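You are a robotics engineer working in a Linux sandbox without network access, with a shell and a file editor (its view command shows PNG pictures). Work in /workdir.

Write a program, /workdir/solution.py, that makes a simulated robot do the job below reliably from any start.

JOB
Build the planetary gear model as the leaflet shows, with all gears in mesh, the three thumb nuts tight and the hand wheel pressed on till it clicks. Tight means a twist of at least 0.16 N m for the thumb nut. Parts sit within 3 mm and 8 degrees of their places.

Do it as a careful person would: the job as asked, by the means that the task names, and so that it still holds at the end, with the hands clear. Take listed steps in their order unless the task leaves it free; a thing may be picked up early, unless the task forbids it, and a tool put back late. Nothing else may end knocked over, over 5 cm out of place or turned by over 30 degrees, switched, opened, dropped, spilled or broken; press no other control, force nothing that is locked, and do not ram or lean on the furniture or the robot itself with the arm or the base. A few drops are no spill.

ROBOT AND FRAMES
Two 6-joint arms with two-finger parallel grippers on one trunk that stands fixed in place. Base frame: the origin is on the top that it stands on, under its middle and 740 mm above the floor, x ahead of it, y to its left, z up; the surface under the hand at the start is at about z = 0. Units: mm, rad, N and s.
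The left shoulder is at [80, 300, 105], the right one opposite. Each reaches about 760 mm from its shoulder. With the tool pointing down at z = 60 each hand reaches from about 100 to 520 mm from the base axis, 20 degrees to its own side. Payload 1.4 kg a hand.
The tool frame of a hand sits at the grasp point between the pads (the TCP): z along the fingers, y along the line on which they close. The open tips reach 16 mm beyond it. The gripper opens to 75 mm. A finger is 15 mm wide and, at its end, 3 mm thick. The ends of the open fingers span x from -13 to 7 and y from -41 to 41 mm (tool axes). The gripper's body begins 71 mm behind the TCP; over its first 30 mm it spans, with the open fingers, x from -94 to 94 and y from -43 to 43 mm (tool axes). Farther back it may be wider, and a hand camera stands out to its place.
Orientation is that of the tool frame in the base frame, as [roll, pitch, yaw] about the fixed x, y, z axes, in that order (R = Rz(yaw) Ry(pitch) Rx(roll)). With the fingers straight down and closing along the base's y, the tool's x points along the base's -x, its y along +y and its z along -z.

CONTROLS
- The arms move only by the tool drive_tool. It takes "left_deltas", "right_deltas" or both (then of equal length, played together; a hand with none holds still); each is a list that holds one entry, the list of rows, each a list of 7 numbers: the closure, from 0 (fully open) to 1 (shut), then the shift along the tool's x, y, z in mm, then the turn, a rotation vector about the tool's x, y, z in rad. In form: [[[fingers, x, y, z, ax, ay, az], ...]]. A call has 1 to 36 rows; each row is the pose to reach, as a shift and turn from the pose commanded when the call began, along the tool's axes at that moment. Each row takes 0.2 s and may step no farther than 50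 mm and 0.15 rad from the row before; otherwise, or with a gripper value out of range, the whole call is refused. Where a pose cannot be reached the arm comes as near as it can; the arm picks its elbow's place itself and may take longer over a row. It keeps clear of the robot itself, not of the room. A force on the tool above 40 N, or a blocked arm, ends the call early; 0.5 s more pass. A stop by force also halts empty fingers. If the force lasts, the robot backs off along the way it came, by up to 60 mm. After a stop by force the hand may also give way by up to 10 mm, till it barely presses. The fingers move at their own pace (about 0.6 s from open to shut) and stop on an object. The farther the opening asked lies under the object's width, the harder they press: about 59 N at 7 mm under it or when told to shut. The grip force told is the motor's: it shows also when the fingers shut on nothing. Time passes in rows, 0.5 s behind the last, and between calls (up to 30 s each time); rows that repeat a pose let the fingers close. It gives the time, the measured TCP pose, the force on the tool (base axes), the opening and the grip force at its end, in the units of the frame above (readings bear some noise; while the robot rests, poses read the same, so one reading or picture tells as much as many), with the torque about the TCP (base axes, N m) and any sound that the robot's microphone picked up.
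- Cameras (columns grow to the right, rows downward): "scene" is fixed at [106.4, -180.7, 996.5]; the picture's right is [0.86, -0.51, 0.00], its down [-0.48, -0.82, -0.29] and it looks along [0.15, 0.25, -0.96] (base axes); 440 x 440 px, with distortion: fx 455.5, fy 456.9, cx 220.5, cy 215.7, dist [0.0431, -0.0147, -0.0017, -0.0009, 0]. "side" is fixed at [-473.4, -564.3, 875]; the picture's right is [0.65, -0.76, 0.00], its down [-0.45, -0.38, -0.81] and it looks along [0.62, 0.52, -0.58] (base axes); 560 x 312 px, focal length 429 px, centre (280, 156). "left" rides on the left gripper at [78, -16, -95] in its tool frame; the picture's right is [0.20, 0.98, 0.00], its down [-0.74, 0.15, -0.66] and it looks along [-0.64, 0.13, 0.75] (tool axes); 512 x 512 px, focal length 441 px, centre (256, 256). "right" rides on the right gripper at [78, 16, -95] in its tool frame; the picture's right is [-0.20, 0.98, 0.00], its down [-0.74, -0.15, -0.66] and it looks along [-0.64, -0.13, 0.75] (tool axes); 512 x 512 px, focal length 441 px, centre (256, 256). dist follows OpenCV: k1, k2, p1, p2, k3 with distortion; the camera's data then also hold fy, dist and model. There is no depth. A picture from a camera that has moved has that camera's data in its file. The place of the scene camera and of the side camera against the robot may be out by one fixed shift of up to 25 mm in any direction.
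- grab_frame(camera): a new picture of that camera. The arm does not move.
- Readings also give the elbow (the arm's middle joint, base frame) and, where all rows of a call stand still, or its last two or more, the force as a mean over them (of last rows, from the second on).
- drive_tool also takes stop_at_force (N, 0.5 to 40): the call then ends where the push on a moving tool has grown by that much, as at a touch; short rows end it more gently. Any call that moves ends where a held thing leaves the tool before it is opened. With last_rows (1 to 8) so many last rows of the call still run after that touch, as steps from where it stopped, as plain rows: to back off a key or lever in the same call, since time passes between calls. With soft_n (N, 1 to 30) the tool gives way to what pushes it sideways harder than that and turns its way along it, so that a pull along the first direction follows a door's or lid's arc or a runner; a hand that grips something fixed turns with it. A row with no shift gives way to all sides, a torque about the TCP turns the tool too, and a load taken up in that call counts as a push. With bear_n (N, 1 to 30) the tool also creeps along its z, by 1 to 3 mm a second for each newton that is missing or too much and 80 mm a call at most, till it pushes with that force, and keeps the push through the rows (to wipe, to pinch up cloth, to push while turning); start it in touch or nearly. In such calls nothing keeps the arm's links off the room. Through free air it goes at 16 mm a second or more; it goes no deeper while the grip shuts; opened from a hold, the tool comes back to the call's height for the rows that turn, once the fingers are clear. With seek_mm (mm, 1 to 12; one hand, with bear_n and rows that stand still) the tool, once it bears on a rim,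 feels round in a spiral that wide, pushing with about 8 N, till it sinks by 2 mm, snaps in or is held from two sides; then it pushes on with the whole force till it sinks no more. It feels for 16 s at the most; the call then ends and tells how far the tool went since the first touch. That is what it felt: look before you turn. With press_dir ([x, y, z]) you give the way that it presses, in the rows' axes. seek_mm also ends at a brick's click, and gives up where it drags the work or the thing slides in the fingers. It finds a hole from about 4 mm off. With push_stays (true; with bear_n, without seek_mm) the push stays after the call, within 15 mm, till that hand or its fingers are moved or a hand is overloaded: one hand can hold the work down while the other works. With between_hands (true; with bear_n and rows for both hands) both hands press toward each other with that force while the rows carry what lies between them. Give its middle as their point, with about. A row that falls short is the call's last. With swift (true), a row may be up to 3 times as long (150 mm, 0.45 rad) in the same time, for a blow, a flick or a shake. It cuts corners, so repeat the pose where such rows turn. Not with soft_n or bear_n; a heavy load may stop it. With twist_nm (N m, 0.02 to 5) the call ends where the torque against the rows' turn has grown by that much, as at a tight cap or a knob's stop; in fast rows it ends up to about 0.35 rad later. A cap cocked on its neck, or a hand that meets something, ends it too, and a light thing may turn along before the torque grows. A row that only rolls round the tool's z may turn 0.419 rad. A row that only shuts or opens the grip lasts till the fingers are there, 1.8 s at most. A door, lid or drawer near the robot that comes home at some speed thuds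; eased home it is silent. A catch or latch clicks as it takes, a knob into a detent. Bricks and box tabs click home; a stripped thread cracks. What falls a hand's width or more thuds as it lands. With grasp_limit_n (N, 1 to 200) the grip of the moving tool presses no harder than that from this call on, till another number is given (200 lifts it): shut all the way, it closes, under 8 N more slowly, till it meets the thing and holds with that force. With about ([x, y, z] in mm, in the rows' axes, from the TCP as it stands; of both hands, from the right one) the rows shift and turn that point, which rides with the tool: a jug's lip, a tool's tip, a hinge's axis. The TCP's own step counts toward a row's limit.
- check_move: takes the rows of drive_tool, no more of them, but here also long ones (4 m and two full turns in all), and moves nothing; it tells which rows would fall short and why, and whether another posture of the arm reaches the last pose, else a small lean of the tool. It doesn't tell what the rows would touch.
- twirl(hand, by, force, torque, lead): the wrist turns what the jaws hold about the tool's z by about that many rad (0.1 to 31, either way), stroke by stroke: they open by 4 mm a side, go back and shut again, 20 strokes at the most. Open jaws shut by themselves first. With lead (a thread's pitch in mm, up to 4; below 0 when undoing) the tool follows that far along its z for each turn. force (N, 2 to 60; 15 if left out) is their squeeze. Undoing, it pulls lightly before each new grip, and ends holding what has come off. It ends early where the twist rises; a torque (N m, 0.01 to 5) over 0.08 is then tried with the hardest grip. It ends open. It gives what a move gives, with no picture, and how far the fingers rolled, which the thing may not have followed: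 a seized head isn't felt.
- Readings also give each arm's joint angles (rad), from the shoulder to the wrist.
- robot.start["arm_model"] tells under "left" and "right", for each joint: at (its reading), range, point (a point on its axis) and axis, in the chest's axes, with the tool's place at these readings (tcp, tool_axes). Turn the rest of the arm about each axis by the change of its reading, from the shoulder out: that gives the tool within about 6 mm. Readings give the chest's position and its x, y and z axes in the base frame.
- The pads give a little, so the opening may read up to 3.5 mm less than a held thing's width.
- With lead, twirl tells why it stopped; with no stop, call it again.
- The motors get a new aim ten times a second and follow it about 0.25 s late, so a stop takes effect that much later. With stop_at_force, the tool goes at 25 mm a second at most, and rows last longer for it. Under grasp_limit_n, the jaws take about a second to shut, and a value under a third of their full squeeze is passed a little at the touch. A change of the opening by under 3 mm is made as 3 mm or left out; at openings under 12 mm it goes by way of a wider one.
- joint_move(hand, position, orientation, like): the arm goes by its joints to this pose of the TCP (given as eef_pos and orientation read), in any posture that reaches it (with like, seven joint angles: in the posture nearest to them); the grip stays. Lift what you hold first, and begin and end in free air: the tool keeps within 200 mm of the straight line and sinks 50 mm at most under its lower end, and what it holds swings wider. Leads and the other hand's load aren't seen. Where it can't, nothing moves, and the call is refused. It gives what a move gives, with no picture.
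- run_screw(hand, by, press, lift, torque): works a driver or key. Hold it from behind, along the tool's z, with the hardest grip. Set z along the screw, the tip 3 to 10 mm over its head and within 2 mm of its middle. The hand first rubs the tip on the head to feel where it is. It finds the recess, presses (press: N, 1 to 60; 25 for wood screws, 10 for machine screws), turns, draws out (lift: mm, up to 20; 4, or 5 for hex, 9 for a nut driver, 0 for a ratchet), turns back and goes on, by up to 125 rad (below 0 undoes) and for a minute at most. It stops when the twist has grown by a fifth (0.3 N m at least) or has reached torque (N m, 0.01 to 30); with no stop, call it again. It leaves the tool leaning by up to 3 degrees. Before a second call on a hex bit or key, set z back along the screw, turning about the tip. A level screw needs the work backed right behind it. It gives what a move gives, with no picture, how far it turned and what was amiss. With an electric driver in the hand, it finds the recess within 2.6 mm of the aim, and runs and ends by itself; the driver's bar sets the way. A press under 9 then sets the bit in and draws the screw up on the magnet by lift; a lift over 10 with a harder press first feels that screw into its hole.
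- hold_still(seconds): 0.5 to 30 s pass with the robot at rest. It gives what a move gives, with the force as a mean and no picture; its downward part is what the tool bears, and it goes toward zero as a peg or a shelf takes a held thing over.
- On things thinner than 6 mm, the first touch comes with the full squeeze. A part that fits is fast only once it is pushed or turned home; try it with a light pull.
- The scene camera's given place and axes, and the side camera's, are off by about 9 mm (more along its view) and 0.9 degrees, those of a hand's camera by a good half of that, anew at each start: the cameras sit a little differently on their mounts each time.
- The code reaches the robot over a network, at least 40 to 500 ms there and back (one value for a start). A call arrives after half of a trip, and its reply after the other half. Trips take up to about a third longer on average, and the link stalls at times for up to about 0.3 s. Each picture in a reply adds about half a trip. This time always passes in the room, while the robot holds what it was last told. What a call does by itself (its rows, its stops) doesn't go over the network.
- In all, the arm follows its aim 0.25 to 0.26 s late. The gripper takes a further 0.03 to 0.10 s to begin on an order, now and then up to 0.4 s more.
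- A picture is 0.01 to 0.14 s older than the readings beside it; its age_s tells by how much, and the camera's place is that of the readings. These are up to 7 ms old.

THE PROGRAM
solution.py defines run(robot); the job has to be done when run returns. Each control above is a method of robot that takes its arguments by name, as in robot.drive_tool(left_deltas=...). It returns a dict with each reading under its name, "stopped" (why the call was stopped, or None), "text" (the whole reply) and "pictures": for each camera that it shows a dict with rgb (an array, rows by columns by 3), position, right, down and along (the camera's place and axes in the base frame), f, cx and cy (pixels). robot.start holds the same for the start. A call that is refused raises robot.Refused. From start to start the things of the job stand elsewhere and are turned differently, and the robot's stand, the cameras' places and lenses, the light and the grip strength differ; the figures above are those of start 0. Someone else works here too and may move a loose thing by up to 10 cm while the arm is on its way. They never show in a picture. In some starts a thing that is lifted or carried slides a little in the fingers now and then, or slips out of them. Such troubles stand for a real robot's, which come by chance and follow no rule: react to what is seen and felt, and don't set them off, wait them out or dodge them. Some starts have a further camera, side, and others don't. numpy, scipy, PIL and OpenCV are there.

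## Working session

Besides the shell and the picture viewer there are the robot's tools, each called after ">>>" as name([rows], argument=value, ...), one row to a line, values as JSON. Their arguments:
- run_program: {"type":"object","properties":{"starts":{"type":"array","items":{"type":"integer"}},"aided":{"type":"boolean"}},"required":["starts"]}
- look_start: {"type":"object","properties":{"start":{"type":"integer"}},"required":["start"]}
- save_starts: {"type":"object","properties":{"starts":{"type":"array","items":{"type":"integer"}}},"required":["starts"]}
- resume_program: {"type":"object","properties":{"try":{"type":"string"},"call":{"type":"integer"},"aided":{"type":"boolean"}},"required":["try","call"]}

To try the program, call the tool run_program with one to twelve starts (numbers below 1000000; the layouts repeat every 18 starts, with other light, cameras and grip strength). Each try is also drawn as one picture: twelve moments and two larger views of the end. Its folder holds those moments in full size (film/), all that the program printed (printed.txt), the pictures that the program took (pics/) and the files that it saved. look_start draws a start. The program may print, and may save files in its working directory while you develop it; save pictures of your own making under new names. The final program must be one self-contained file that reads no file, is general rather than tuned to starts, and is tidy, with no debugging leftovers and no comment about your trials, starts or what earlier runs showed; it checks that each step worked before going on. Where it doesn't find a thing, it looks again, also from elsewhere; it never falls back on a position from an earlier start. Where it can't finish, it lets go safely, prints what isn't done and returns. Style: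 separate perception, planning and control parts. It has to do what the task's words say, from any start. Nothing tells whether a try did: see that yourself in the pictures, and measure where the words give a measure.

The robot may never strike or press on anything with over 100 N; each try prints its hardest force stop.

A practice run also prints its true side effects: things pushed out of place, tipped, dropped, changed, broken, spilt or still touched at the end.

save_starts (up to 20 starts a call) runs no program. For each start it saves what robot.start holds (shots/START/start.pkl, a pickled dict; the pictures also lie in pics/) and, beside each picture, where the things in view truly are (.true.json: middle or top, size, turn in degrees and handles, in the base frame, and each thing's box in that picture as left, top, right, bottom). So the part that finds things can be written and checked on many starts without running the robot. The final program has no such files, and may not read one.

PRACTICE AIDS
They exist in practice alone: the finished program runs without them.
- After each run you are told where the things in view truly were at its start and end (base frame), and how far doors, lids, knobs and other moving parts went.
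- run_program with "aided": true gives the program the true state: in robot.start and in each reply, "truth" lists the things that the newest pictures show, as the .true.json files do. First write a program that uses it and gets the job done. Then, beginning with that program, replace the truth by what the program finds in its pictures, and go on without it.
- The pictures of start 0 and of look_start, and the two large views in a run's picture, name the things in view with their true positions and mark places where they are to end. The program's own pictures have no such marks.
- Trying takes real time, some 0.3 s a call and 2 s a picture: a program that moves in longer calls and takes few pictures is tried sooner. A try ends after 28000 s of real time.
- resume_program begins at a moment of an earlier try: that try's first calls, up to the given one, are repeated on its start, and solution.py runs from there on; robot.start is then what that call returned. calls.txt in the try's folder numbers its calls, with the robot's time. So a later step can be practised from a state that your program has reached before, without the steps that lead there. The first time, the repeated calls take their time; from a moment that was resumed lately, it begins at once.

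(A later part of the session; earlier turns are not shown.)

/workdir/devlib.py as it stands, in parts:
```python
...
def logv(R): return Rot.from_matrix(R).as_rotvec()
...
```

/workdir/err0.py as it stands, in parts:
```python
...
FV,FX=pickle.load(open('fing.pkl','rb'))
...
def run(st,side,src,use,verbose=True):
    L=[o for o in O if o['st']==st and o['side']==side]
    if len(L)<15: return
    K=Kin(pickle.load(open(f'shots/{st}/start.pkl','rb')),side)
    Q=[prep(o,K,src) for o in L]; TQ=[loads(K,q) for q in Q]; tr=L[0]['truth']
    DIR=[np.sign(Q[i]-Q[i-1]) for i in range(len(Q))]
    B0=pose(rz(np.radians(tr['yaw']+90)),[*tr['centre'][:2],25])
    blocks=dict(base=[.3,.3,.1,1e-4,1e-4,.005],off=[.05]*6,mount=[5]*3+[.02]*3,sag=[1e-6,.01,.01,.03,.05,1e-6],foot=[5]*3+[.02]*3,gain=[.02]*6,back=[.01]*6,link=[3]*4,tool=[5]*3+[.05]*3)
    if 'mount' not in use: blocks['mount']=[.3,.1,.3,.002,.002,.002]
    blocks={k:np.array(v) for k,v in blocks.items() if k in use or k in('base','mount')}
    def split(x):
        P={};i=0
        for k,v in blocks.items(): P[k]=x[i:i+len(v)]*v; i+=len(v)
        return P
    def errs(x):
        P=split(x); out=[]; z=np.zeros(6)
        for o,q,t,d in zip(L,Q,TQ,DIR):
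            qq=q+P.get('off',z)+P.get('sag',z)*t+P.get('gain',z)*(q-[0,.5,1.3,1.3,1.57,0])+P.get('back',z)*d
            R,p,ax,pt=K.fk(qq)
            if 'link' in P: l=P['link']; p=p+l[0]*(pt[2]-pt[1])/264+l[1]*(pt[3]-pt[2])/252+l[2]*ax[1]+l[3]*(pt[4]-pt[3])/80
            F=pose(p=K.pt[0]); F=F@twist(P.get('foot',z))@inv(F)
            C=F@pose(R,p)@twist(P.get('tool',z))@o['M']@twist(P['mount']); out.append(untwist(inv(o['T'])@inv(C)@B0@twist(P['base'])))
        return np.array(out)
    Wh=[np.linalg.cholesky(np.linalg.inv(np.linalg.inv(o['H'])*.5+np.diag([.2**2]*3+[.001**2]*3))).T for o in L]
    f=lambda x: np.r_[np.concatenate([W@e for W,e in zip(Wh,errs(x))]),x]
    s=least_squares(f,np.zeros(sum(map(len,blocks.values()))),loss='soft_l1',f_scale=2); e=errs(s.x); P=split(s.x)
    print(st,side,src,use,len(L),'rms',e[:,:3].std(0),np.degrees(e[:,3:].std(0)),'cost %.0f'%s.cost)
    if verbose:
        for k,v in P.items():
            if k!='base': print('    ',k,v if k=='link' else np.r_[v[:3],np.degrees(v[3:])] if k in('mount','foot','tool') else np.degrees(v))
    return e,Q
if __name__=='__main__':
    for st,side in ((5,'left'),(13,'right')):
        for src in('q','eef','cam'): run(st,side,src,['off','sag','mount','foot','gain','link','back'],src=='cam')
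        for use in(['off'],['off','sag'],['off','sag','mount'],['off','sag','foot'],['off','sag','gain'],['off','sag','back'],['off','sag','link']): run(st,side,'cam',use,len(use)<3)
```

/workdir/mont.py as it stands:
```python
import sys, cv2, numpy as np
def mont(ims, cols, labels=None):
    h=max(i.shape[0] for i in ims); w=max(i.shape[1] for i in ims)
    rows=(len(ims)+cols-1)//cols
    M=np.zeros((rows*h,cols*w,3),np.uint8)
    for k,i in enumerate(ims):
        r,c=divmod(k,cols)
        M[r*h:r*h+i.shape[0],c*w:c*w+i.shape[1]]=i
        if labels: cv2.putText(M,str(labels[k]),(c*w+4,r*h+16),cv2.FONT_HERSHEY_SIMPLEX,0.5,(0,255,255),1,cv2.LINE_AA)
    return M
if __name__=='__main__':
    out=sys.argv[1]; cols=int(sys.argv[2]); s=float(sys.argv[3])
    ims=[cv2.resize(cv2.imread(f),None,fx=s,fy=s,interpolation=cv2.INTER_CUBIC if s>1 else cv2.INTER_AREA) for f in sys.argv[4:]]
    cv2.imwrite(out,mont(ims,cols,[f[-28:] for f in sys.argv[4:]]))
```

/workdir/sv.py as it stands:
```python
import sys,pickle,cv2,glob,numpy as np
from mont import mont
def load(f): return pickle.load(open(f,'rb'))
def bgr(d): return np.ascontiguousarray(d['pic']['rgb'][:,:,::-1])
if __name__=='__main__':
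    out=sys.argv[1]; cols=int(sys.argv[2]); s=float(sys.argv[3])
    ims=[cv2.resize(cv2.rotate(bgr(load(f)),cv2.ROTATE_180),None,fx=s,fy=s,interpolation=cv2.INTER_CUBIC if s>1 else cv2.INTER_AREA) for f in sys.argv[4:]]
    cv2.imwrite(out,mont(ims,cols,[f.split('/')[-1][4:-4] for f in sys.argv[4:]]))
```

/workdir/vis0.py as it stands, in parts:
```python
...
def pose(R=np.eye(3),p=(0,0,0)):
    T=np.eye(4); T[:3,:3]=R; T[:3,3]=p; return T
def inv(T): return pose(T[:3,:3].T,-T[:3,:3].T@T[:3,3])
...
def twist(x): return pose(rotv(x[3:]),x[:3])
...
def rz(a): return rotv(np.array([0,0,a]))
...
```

```bash
cd /workdir; python3 - <<'E'
s=open('err0.py').read()
s=s.replace("FV,FX=","O=[o for o in O if np.linalg.norm(logv(rz(np.radians(o['truth']['yaw']+90)).T@(o['C0']@o['T'])[:3,:3]))<.25]\nFV,FX=",1)
s=s.replace("foot=[5]*3+[.02]*3,","foot=[15]*3+[.02,.02,1e-5],shift=[15]*3,")
s=s.replace("F=F@twist(P.get('foot',z))@inv(F)","F=pose(p=P.get('shift',z[:3]))@F@twist(P.get('foot',z))@inv(F)").replace("k=='link'","k in('link','shift')")
s=s[:s.index("if __name__")]+"""if __name__=='__main__':
    for st,side in ((5,'left'),(5,'right'),(13,'left'),(13,'right'),(3,'left'),(3,'right'),(7,'left'),(8,'right'),(2,'left')):
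        for use in(['off','shift'],['off','shift','sag'],['off','shift','sag','mount'],['off','shift','sag','back'],['off','sag','mount','foot','gain','link','back']): run(st,side,'cam',use,use==['off','shift','sag','back'])
"""
open('err0.py','w').write(s)
E
python3 err0.py | sed "s/'//g"
```

```text
5 left cam [off, shift] 26 rms [0.86 0.83 0.89] [0.68 0.11 0.16] cost 457
5 left cam [off, shift, sag] 26 rms [0.83 0.83 0.83] [0.69 0.1  0.16] cost 451
5 left cam [off, shift, sag, mount] 26 rms [0.84 0.82 0.82] [0.7  0.1  0.16] cost 449
5 left cam [off, shift, sag, back] 26 rms [0.84 0.76 0.82] [0.69 0.1  0.15] cost 434
     off [-0.05  0.27  1.86 -5.3  -0.54  0.49]
     mount [-0.18  0.    0.05  0.09  0.08  0.16]
     sag [ 0.   -0.   -0.43  0.35  0.54  0.  ]
     shift [-22.89   0.37   0.49]
     back [-0.05 -0.03 -0.    0.   -0.03  0.  ]
5 left cam [off, sag, mount, foot, gain, link, back] 26 rms [0.56 0.64 0.54] [0.62 0.11 0.13] cost 299
5 right cam [off, shift] 28 rms [1.02 0.79 1.17] [0.14 0.15 0.15] cost 394
5 right cam [off, shift, sag] 28 rms [0.8  0.61 1.02] [0.11 0.15 0.15] cost 328
5 right cam [off, shift, sag, mount] 28 rms [0.81 0.61 1.03] [0.11 0.15 0.15] cost 326
5 right cam [off, shift, sag, back] 28 rms [0.76 0.56 0.92] [0.12 0.16 0.13] cost 283
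     off [-1.27  0.14 -0.71  2.33 -0.14 -2.72]
     mount [ 0.05 -0.   -0.13  0.11  0.05  0.02]
     sag [-0.    0.07  0.04  0.82  0.64  0.  ]
     shift [ 2.18  5.25 -2.16]
     back [-0.07 -0.06  0.05  0.03 -0.01  0.02]
5 right cam [off, sag, mount, foot, gain, link, back] 28 rms [0.58 0.43 0.64] [0.1  0.14 0.12] cost 172
13 left cam [off, shift] 26 rms [0.79 0.65 0.37] [0.71 0.22 0.14] cost 377
13 left cam [off, shift, sag] 26 rms [0.58 0.56 0.4 ] [0.7  0.22 0.14] cost 286
13 left cam [off, shift, sag, mount] 26 rms [0.57 0.56 0.4 ] [0.7  0.21 0.14] cost 282
13 left cam [off, shift, sag, back] 26 rms [0.54 0.52 0.36] [0.68 0.23 0.11] cost 247
     off [ 0.02  0.26 -1.1   3.79  0.68 -0.55]
     mount [-0.03  0.1   0.33  0.13  0.1   0.08]
     sag [-0.   -0.01  0.1   0.66  0.64  0.  ]
     shift [10.92 -1.56 -6.09]
     back [-0.07 -0.04 -0.06 -0.06 -0.06 -0.1 ]
13 left cam [off, sag, mount, foot, gain, link, back] 26 rms [0.48 0.5  0.18] [0.67 0.22 0.11] cost 209
13 right cam [off, shift] 28 rms [1.06 0.63 0.82] [0.3  0.16 0.14] cost 417
13 right cam [off, shift, sag] 28 rms [0.83 0.75 0.65] [0.21 0.11 0.14] cost 325
13 right cam [off, shift, sag, mount] 28 rms [0.83 0.73 0.65] [0.2  0.12 0.14] cost 319
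13 right cam [off, shift, sag, back] 28 rms [0.82 0.57 0.7 ] [0.18 0.1  0.15] cost 267
     off [-0.21  0.7  -2.24  4.16  1.93 -2.87]
     mount [-0.04  0.01  0.24  0.1   0.1   0.1 ]
     sag [-0.   -0.    0.31 -0.01  1.05  0.  ]
     shift [10.15  4.61 -3.94]
     back [-0.08 -0.04  0.01 -0.12 -0.05 -0.02]
13 right cam [off, sag, mount, foot, gain, link, back] 28 rms [0.58 0.46 0.5 ] [0.16 0.09 0.12] cost 167
3 left cam [off, shift] 28 rms [0.63 0.45 0.29] [0.11 0.12 0.15] cost 220
3 left cam [off, shift, sag] 28 rms [0.5  0.38 0.26] [0.09 0.08 0.14] cost 167
3 left cam [off, shift, sag, mount] 28 rms [0.51 0.37 0.26] [0.09 0.08 0.15] cost 165
3 left cam [off, shift, sag, back] 28 rms [0.35 0.27 0.24] [0.08 0.08 0.1 ] cost 102
     off [-0.41  0.09 -0.75  2.88  0.94 -5.13]
     mount [-0.1   0.05  0.15  0.09  0.05  0.08]
     sag [ 0.    0.01  0.02  0.17  0.37 -0.  ]
     shift [ 5.25 -6.44 -4.26]
     back [-0.11 -0.04  0.01 -0.06 -0.05 -0.04]
3 left cam [off, sag, mount, foot, gain, link, back] 28 rms [0.33 0.26 0.19] [0.08 0.06 0.08] cost 79
3 right cam [off, shift] 28 rms [0.81 0.82 0.97] [0.18 0.17 0.14] cost 335
3 right cam [off, shift, sag] 28 rms [0.76 0.79 0.87] [0.14 0.17 0.14] cost 298
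3 right cam [off, shift, sag, mount] 28 rms [0.76 0.79 0.87] [0.14 0.18 0.14] cost 294
3 right cam [off, shift, sag, back] 28 rms [0.62 0.63 0.87] [0.13 0.16 0.1 ] cost 217
     off [-0.39  0.6  -1.99  1.93 -0.84  1.88]
     mount [-0.15  0.01 -0.34  0.08  0.02  0.09]
     sag [-0.    0.02  0.11  0.3   0.47 -0.  ]
     shift [ 3.27 -4.03 -4.22]
     back [-0.11 -0.02  0.07  0.   -0.04 -0.04]
3 right cam [off, sag, mount, foot, gain, link, back] 28 rms [0.56 0.58 0.6 ] [0.11 0.15 0.09] cost 178
7 left cam [off, shift] 28 rms [0.63 0.64 0.62] [0.32 0.14 0.22] cost 344
7 left cam [off, shift, sag] 28 rms [0.55 0.43 0.63] [0.31 0.11 0.22] cost 292
7 left cam [off, shift, sag, mount] 28 rms [0.55 0.43 0.62] [0.31 0.11 0.22] cost 289
7 left cam [off, shift, sag, back] 28 rms [0.48 0.45 0.59] [0.32 0.09 0.19] cost 264
     off [-0.74 -0.22  3.17  0.65 -0.93  0.33]
     mount [-0.42  0.02  0.03  0.04  0.02  0.21]
     sag [-0.    0.   -0.47  0.75 -0.22  0.  ]
     shift [ 3.85 -1.95 -0.4 ]
     back [-0.07 -0.03  0.03 -0.02 -0.04 -0.07]
7 left cam [off, sag, mount, foot, gain, link, back] 28 rms [0.24 0.35 0.29] [0.32 0.08 0.15] cost 109
8 right cam [off, shift] 28 rms [0.55 0.54 0.49] [0.13 0.11 0.12] cost 223
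8 right cam [off, shift, sag] 28 rms [0.36 0.55 0.38] [0.1  0.09 0.12] cost 159
8 right cam [off, shift, sag, mount] 28 rms [0.37 0.54 0.37] [0.1  0.1  0.13] cost 152
8 right cam [off, shift, sag, back] 28 rms [0.34 0.49 0.36] [0.1  0.09 0.1 ] cost 136
     off [-0.99 -0.26 -0.82  0.45 -0.39  1.19]
     mount [-0.08  0.04  0.69  0.22 -0.04  0.02]
     sag [ 0.    0.04  0.12  0.48  0.97 -0.  ]
     shift [-2.53  2.84 -2.15]
     back [-0.06 -0.04 -0.03 -0.   -0.01 -0.03]
8 right cam [off, sag, mount, foot, gain, link, back] 28 rms [0.31 0.46 0.3 ] [0.08 0.09 0.08] cost 102
2 left cam [off, shift] 28 rms [0.85 0.66 0.65] [0.15 0.12 0.14] cost 295
2 left cam [off, shift, sag] 28 rms [0.71 0.57 0.6 ] [0.13 0.11 0.14] cost 255
2 left cam [off, shift, sag, mount] 28 rms [0.7  0.58 0.59] [0.12 0.12 0.14] cost 248
2 left cam [off, shift, sag, back] 28 rms [0.49 0.45 0.46] [0.14 0.09 0.09] cost 169
     off [-0.01 -0.2   1.64  0.46 -0.07 -1.23]
     mount [-0.08  0.06  0.6   0.17  0.11  0.09]
     sag [-0.    0.06 -0.21  0.53  0.26  0.  ]
     shift [2.86 1.42 2.14]
     back [-0.14 -0.01  0.12  0.06 -0.09 -0.06]
2 left cam [off, sag, mount, foot, gain, link, back] 28 rms [0.43 0.41 0.39] [0.14 0.09 0.07] cost 118
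```

```bash
cd /workdir; ls -la; cat devlib.py
```

```text
total 908
drwxr-xr-x  8 agent agent   4096 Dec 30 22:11 .
drwxr-xr-x 22 root  root    4096 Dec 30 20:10 ..
drwxr-xr-x  2 agent agent   4096 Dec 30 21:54 __pycache__
-rw-r--r--  1 agent agent   4601 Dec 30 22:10 base0.py
-rw-r--r--  1 agent agent   3636 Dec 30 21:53 devlib.py
-rw-r--r--  1 agent agent   3344 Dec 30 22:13 err0.py
-rw-r--r--  1 agent agent   3640 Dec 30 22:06 fing.pkl
-rw-r--r--  1 agent agent   1553 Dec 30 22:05 fing0.py
-rw-r--r--  1 agent agent   3976 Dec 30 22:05 fing1.py
-rw-r--r--  1 agent agent   2728 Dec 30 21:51 fit1.py
-rw-r--r--  1 agent agent   1452 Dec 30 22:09 geo0.py
-rw-r--r--  1 agent agent   1336 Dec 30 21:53 kin0.py
-rw-r--r--  1 agent agent    735 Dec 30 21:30 mont.py
-rw-r--r--  1 agent agent  22710 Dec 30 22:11 o.txt
-rw-r--r--  1 agent agent 792535 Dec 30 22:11 obs.pkl
-rw-r--r--  1 agent agent   1092 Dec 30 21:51 ov.py
-rw-r--r--  1 agent agent   1690 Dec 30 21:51 p1.pkl
drwxr-xr-x  2 agent agent   4096 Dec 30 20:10 pics
drwxr-xr-x 11 agent agent   4096 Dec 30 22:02 runs
drwxr-xr-x 20 agent agent   4096 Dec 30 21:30 shots
-rw-r--r--  1 agent agent   1133 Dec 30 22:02 solution.py
drwxr-xr-x  3 agent agent   4096 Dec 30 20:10 start0
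-rw-r--r--  1 agent agent    503 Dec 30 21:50 sv.py
-rw-r--r--  1 agent agent    632 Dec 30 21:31 truth.py
drwxr-xr-x  2 agent agent   4096 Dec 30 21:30 view
-rw-r--r--  1 agent agent   4994 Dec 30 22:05 vis0.py
import numpy as np, os, sys, time, pickle
from scipy.spatial.transform import Rotation as Rot
np.set_printoptions(precision=2, suppress=True, linewidth=200)
def down(yaw=0,pitch=0):
    return Rot.from_euler('z',yaw).as_matrix()@Rot.from_euler('y',-pitch).as_matrix()@np.diag([-1.,1,-1])
class Arm:
    n=0
    def __init__(s, robot, side):
        s.robot, s.side = robot, side
        s.g = 1-robot.start[side+'_grip_width']/75
        s.g=min(max(s.g,0),1)
        s.take(robot.start)
    def take(s,r):
        s.r=r
        s.p = np.array(r[s.side+'_eef_pos'],float)
        s.R = Rot.from_euler('xyz', r[s.side+'_orientation']).as_matrix()
        s.q = np.array(r[s.side+'_joint angles']); s.F=np.array(r[s.side+'_contact_force']); s.w=r[s.side+'_grip_width']
        for k in r:
            if 'reach' in k: print('  SHORT',r[k])
        if r.get('stopped'): print('  STOP',r['stopped'])
        return r
    def rows(s,rows,**kw):
        rows=[[float(x) for x in r] for r in rows]
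        return s.take(s.robot.drive_tool(**{s.side+'_deltas':[rows]}, **kw))
    def go(s, p, R=None, step=40, hold=0, **kw):
        p = np.array(p,float)
        if R is None: R=s.R
        d = s.R.T@(p-s.p); w = Rot.from_matrix(s.R.T@R).as_rotvec()
        n = max(1,int(np.ceil(max(np.linalg.norm(d)/step, np.linalg.norm(w)/0.14))))
        rows=[[s.g]+list(d*k/n)+list(w*k/n) for k in range(1,n+1)]
        rows+=rows[-1:]*hold
        return s.rows(rows,**kw)
    def by(s,d,**kw): return s.go(s.p+np.array(d),**kw)
    def grip(s,g,**kw):
        s.g=g
        return s.rows([[g,0,0,0,0,0,0]]*2,**kw)
    def snap(s,tag='',cam=None):
        cam=cam or s.side
        r=s.robot.grab_frame(camera=cam)
        Arm.n+=1
        d=dict(pic=r['pictures'][cam],read={k:v for k,v in s.r.items() if k not in('pictures','truth')},truth=r.get('truth'),tag=tag,side=cam)
        pickle.dump(d,open('snap%03d_%s.pkl'%(Arm.n,tag),'wb'))
        return d

def rotv(w):
    t=np.linalg.norm(w)
    if t<1e-12: return np.eye(3)
    k=np.asarray(w)/t; K=np.array([[0,-k[2],k[1]],[k[2],0,-k[0]],[-k[1],k[0],0]])
    return np.eye(3)+np.sin(t)*K+(1-np.cos(t))*K@K
def logv(R): return Rot.from_matrix(R).as_rotvec()
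J6=[0,1,3,4,5,6]
class Kin:
    def __init__(s,start,side):
        m=start['arm_model'][side]; s.side=side
        s.at=np.array(m['at'])[J6]; s.ax=np.array(m['axis'])[J6]; s.ax/=np.linalg.norm(s.ax,axis=1)[:,None]
        s.pt=np.array(m['point'])[J6]+[0,0,105]; s.tcp=np.array(m['tcp'])+[0,0,105]
        s.R0=Rot.from_matrix(np.array(m['tool_axes']).T).as_matrix(); s.rng=np.array(m['range'])[J6]
    def fk(s,q):
        R=np.eye(3); t=np.zeros(3); ax=[];pt=[]
        for j in range(6):
            a=s.ax[j]; p=s.pt[j]; ax.append(R@a); pt.append(R@p+t)
            Rj=rotv(a*(q[j]-s.at[j])); t=t+R@(p-Rj@p); R=R@Rj
        return R@s.R0,R@s.tcp+t,np.array(ax),np.array(pt)
    def ik(s,p,R,q=None):
        if q is None:
            q=np.array([0,.3,1.6,1.2,np.pi/2,0]); w=p-44*R[:,0]-166*R[:,2]-s.pt[0]
            q[0]=np.arctan2(w[1],w[0])*s.ax[0][2]
            q[5]=(np.arctan2(-R[1,0],-R[0,0])-np.arctan2(w[1],w[0])+np.pi)%(2*np.pi)-np.pi
            q[5]*=-s.ax[0][2]
        q=np.array(q,float)
        for i in range(40):
            Rc,pc,ax,pt=s.fk(q); e=np.r_[(p-pc)/200,logv(R@Rc.T)]
            if np.abs(e).max()<1e-6: return q
            J=np.vstack([np.cross(ax,pc-pt).T/200,ax.T]); d=np.linalg.solve(J.T@J+1e-6*np.eye(6),J.T@e)
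            q+=d*min(1,0.5/np.abs(d).max())
    def ok(s,p,R,m=0.05):
        q=s.ik(p,R)
        return q is not None and (q>s.rng[:,0]+m).all() and (q<s.rng[:,1]-m).all() and q[2]>0.55
```

```bash
cd /workdir; cat vis0.py; cat fing1.py
```

```text
import numpy as np, cv2, pickle, glob
from devlib import rotv, logv
from scipy.spatial.transform import Rotation as Rot
np.set_printoptions(precision=2, suppress=True, linewidth=200)
def pose(R=np.eye(3),p=(0,0,0)):
    T=np.eye(4); T[:3,:3]=R; T[:3,3]=p; return T
def inv(T): return pose(T[:3,:3].T,-T[:3,:3].T@T[:3,3])
def app(T,P): return np.asarray(P)@T[:3,:3].T+T[:3,3]
def twist(x): return pose(rotv(x[3:]),x[:3])
def untwist(T): return np.r_[T[:3,3],logv(T[:3,:3])]
def rz(a): return rotv(np.array([0,0,a]))
def samp(img,uv):
    sh=uv.shape[:-1]; m=uv.reshape(sh[0],-1,2).astype(np.float32)
    return cv2.remap(img,m,None,cv2.INTER_LINEAR,borderMode=cv2.BORDER_REPLICATE).reshape(*sh,-1)
class Pic:
    def __init__(s,pic):
        s.rgb=pic['rgb']; s.f=pic['f']; s.c=np.array([pic['cx'],pic['cy']])-.5
        s.T0=pose(Rot.from_matrix(np.stack([pic['right'],pic['down'],pic['along']],1)).as_matrix(),pic['position'])
        s.img=cv2.GaussianBlur(s.rgb.astype(np.float32),(0,0),0.6)
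        s.gx=cv2.Scharr(s.img,-1,1,0,scale=1/32); s.gy=cv2.Scharr(s.img,-1,0,1,scale=1/32)
        s.lum=cv2.GaussianBlur(s.img.mean(2),(0,0),2)
        s.mask=np.ones(s.rgb.shape[:2],np.uint8)
    def proj(s,P): return s.c+s.f*P[...,:2]/np.maximum(P[...,2:],1)
    def free(s,uv):
        i=np.round(uv).astype(int); ok=(i>=2).all(-1)&(i<510).all(-1); i=np.clip(i,0,511)
        return ok&(s.mask[i[...,1],i[...,0]]>0)
    def edges(s,uv,n,reach,pol=None):
        offs=np.arange(-reach-1,reach+1.01,0.5); t=np.stack([-n[:,1],n[:,0]],1)
        g=uv[:,None,None]+offs[None,:,None,None]*n[:,None,None]+np.array([-1,0,1.])[None,None,:,None]*t[:,None,None]
        gx=samp(s.gx,g).mean(2); gy=samp(s.gy,g).mean(2)
        gn=gx*n[:,None,:1]+gy*n[:,None,1:]; gt=gx*t[:,None,:1]+gy*t[:,None,1:]
        m=np.sqrt((gn**2).mean(2))
        a,b,c=m[:,:-2],m[:,1:-1],m[:,2:]
        st=(b-np.sqrt((gt**2).mean(2))[:,1:-1]-0.4)/(samp(s.lum,g[:,1:-1,1])[...,0]+25)
        ok=(b>=a)&(b>c)&(st>0)&s.free(g[:,1:-1,1])
        if pol is not None: ok&=gn.sum(2)[:,1:-1]*pol[:,None]>=0
        pos=offs[1:-1]+0.25*(a-c)/np.minimum(a-2*b+c,-1e-6)
        return np.where(ok,pos,0),np.where(ok,st,0)
def line(a,b,step):
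    a=np.array(a,float); b=np.array(b,float); L=np.linalg.norm(b-a); n=max(1,int(round(L/step))) if step>0 else -step
    return np.c_[a+(np.arange(n)[:,None]+.5)/n*(b-a),np.tile((b-a)/L,(n,1))]
def rim(c,r,z,n,eye=None,side=0):
    a0=0 if eye is None else np.arctan2(eye[1]-c[1],eye[0]-c[0])
    a=a0+((np.arange(n)+.5)/n-.5)*(2*np.pi if side==0 else 2.7)+(np.pi if side<0 else 0)
    return np.c_[c[0]+r*np.cos(a),c[1]+r*np.sin(a),z+0*a,-np.sin(a),np.cos(a),0*a]
def flanks(c,r,z0,z1,n,eye):
    d=eye[:2]-c[:2]; a=np.arctan2(d[1],d[0]); b=np.arccos(min(1,r/np.linalg.norm(d)))
    p=[np.r_[c[0]+r*np.cos(a+s*b),c[1]+r*np.sin(a+s*b)] for s in (1,-1)]
    return np.r_[line([*p[0],z0],[*p[0],z1],-n),line([*p[1],z1],[*p[1],z0],-n)]
def hidden(P,eye,tubes):
    d=eye-P; out=np.zeros(len(P),bool)
    for cx,cy,ri,ro,z0,z1 in tubes:
        s0=np.maximum((z0-P[:,2])/d[:,2],0); s1=(z1-P[:,2])/d[:,2]; o=P[:,:2]-[cx,cy]
        sm=np.clip(-(o*d[:,:2]).sum(1)/((d[:,:2]**2).sum(1)+1e-9),s0,np.maximum(s1,s0))
        rho=lambda s: np.linalg.norm(o+s[:,None]*d[:,:2],axis=1)
        out|=(s1>s0)&(rho(sm)<ro)&(np.maximum(rho(s0),rho(s1))>ri)
    return out
def measure(pic,T,E,reach,sig,pol=None):
    """T object->camera; E (N,6). returns uv,n,offset,weight"""
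    P=app(T,E[:,:3]); uv=pic.proj(P); t=pic.proj(P+E[:,3:6]@T[:3,:3].T*.1)-uv; t/=np.linalg.norm(t,axis=1)[:,None]+1e-9
    n=np.stack([-t[:,1],t[:,0]],1)
    pos,st=pic.edges(uv,n,reach,pol)
    q=st/(st+0.04); k=np.argmax(q*np.exp(-.5*(pos/sig)**2),1); i=np.arange(len(E))
    return P,uv,n,pos[i,k],q[i,k]*pic.free(uv),pic.free(uv)
def fit(pic,T,outline,prior,reaches,T0=None):
    T0=T if T0 is None else T0
    for reach in reaches:
        E=outline(inv(T)[:3,3]); P,uv,n,off,q,vis=measure(pic,T,E,reach,reach*.7)
        g=pic.f/P[:,2:]*np.c_[n,-(n*P[:,:2]).sum(1)/P[:,2]]@T[:3,:3]
        J=np.c_[g,np.cross(E[:,:3],g)]; e0=untwist(inv(T0)@T); x=np.zeros(6); c=max(.6,reach*.3)
        for it in range(4):
            r=off-J@x; w=q/(1+(r/c)**2)**2/(c*c*2)
            H=J.T@(J*w[:,None]); x=np.linalg.solve(H+prior,J.T@(w*off)-prior@e0)
        T=T@twist(x)
    return T,H,(q*np.exp(-.5*(r/.8)**2)).sum()/max(vis.sum(),1),vis.sum()
def draw(pic,T,E,im=None,s=2,col=(0,255,0)):
    if im is None: im=cv2.resize((255*(pic.rgb[:,:,::-1]/255.)**.7).astype(np.uint8),None,fx=s,fy=s,interpolation=cv2.INTER_CUBIC)
    uv=pic.proj(app(T,E[:,:3]))
    for p,ok in zip(uv,pic.free(uv)):
        if ok: cv2.circle(im,tuple((((p+.5)*s-.5)*16).astype(int)),12,col,-1,cv2.LINE_AA,4)
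    return im
def mount(side):
    sg=1 if side=='left' else -1
    r=np.array([.203*sg,.979,0]); a=np.array([-.643,.1333*sg,.754]); r/=np.linalg.norm(r); a-=r*(r@a); a/=np.linalg.norm(a)
    return pose(np.stack([r,np.cross(a,r),a],1),[77.8,-16*sg,-94.5])
from vis0 import *
from sv import load
from mont import mont
from scipy.optimize import least_squares
names=['b2','b1','back','tip','otip','kink','otop','pad']
V0=np.array([[-45,0,-44],[-22.5,0,-8],[-6,0,15],[5.5,0,14],[5.3,2.6,14.5],[7,7.5,-15],[0,27,-48],[5,3,-55]],float)
def fedges(V,w,eye):
    E=[]
        P=V[i]*[1,s,1]+[0,s*w/2,0]; sees=s*eye[1]<w/2
        segs=[(3,4,2),(4,5,12),(5,6,8)]+([(0,1,8),(1,2,10),(2,3,6)] if s*eye[1]<w/2-4 else [])+([(7,3,16)] if s*eye[1]>w/2+3 else [])
        for a,b,n in segs:
            if s<0: a,b=b,a
            E.append(line(P[a]+(P[b]-P[a])*.08,P[b]-(P[b]-P[a])*.08,-n))
    return np.vstack(E)
G={}
for f in sorted(glob.glob('runs/00[345]*/snap*.pkl')):
    d=load(f); st=int(f.split('start')[1].split('/')[0]); w=d['read'][d['side']+'_grip_width']
    if w<10: continue
    L=G.setdefault((st,d['side']),[])
    if w<70 or sum(x[1]>70 for x in L)<6: L.append((Pic(d['pic']),w))
for s in range(18):
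    st=pickle.load(open(f'shots/{s}/start.pkl','rb'))
    for side in('left','right'): G.setdefault((s,side),[]).append((Pic(st['pictures'][side]),75.))
V=np.array([V0,V0]); keys=list(G)
X={k:np.zeros(6) for k in keys}
def coarse(k):
    best=None; T=inv(mount(k[1])); sc=0
    for pic,w in G[k][:5]:
        E=fedges(V,w,mount(k[1])[:3,3]); P=app(T,E[:,:3]); uv=pic.proj(P); t=pic.proj(P+E[:,3:]@T[:3,:3].T*.1)-uv; t/=np.linalg.norm(t,axis=1)[:,None]; n=np.stack([-t[:,1],t[:,0]],1)
        g=np.stack(np.meshgrid(np.arange(-50,51,2.),np.arange(-50,51,2.)),-1).reshape(-1,2)
        L=np.log(pic.img.mean(2)+15); 
        d=samp(L,uv[None]+g[:,None]+n*5)-samp(L,uv[None]+g[:,None]-n*5)
        sc=sc+np.tanh(SG*d[...,0]*2).mean(1)
    s=g[np.argmax(sc)]; return np.r_[-s*130/441,0,0,0,0],sc.max()
SG=1
a=coarse(keys[0])[1]; SG=-1
if coarse(keys[0])[1]<a: SG=1
print('SG',SG)
for k in keys: X[k]=coarse(k)[0]
for reach in (14,9,6,4,3,2,2):
    obs=[]
    for k in keys:
        M=mount(k[1])@twist(X[k])
        for pic,w in G[k]:
            eye=M[:3,3]; E=fedges(V,w,eye); P,uv,n,off,q,vis=measure(pic,inv(M),E,reach,reach*.7,np.full(len(E),SG))
            obs.append((k,pic,w,eye,uv+n*off[:,None],n,q))
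    nv=V.size
    def one(o,V,x):
        k,pic,w,eye,uv,n,q=o
        return ((pic.proj(app(inv(mount(k[1])@twist(x)),fedges(V,w,eye)[:,:3]))-uv)*n).sum(1)
    for it in range(3):
        N=nv+6*len(keys); H=np.zeros((N,N)); b=np.zeros(N); rs=[]
        for o in obs:
            k=o[0]; r=one(o,V,X[k]); idx=np.r_[np.arange(nv),nv+6*keys.index(k)+np.arange(6)]
            if it==0:
                J=np.stack([(one(o,V+1e-3*e.reshape(V.shape),X[k])-r)/1e-3 for e in np.eye(nv)]+[(one(o,V,X[k]+1e-4*e)-r)/1e-4 for e in np.eye(6)],1); o[1].J=J
            J=o[1].J; w=o[6]/(1+(r/max(.6,reach*.3))**2)**2*(4 if o[2]<70 else 1); H[np.ix_(idx,idx)]+=J.T@(J*w[:,None]); b[idx]-=J.T@(w*r); rs+=list(r[o[6]>.5])
        pv=np.full(V.shape,1/3.**2); pv[:,1:4,1]=100; pv=pv.ravel()
        px=np.tile([1/9]*3+[1/.01**2]*3,len(keys)); cur=np.r_[(V-V0).ravel(),np.concatenate([X[k] for k in keys])]; pr=np.r_[pv,px]
        Hs=np.zeros((N,N)); 
        for j in range(15): # mirror symmetry of the lower vertices
            e=np.zeros(N); e[3+j]=1; e[27+j]=-1; Hs+=np.outer(e,e)*20
        d=np.linalg.solve(H+np.diag(pr)+Hs,b-pr*cur-Hs@cur); V=V+d[:nv].reshape(V.shape)
        for i,k in enumerate(keys): X[k]=X[k]+d[nv+6*i:nv+6*i+6]
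    print(reach,np.median(np.abs(rs)))
for i,n in enumerate(names): print(n,V[0,i],V[1,i])
A=np.array([np.r_[X[k][:3],np.degrees(X[k][3:])] for k in keys]); print(A.mean(0),A.std(0)); 
for k,a in list(zip(keys,A))[:12]: print(k,a,len(G[k]))
pickle.dump((V,X),open('fing.pkl','wb'))
ims=[]
for k,i in (((13,'left'),-5),((13,'left'),-2),((13,'right'),-3),((8,'right'),0),((0,'left'),0),((11,'right'),0)):
    pic,w=G[k][i]; M=mount(k[1])@twist(X[k]); ims.append(draw(pic,inv(M),fedges(V,w,M[:3,3]),s=1)[::-1,::-1][:400])
cv2.imwrite('view/a.png',mont(ims,3))
```

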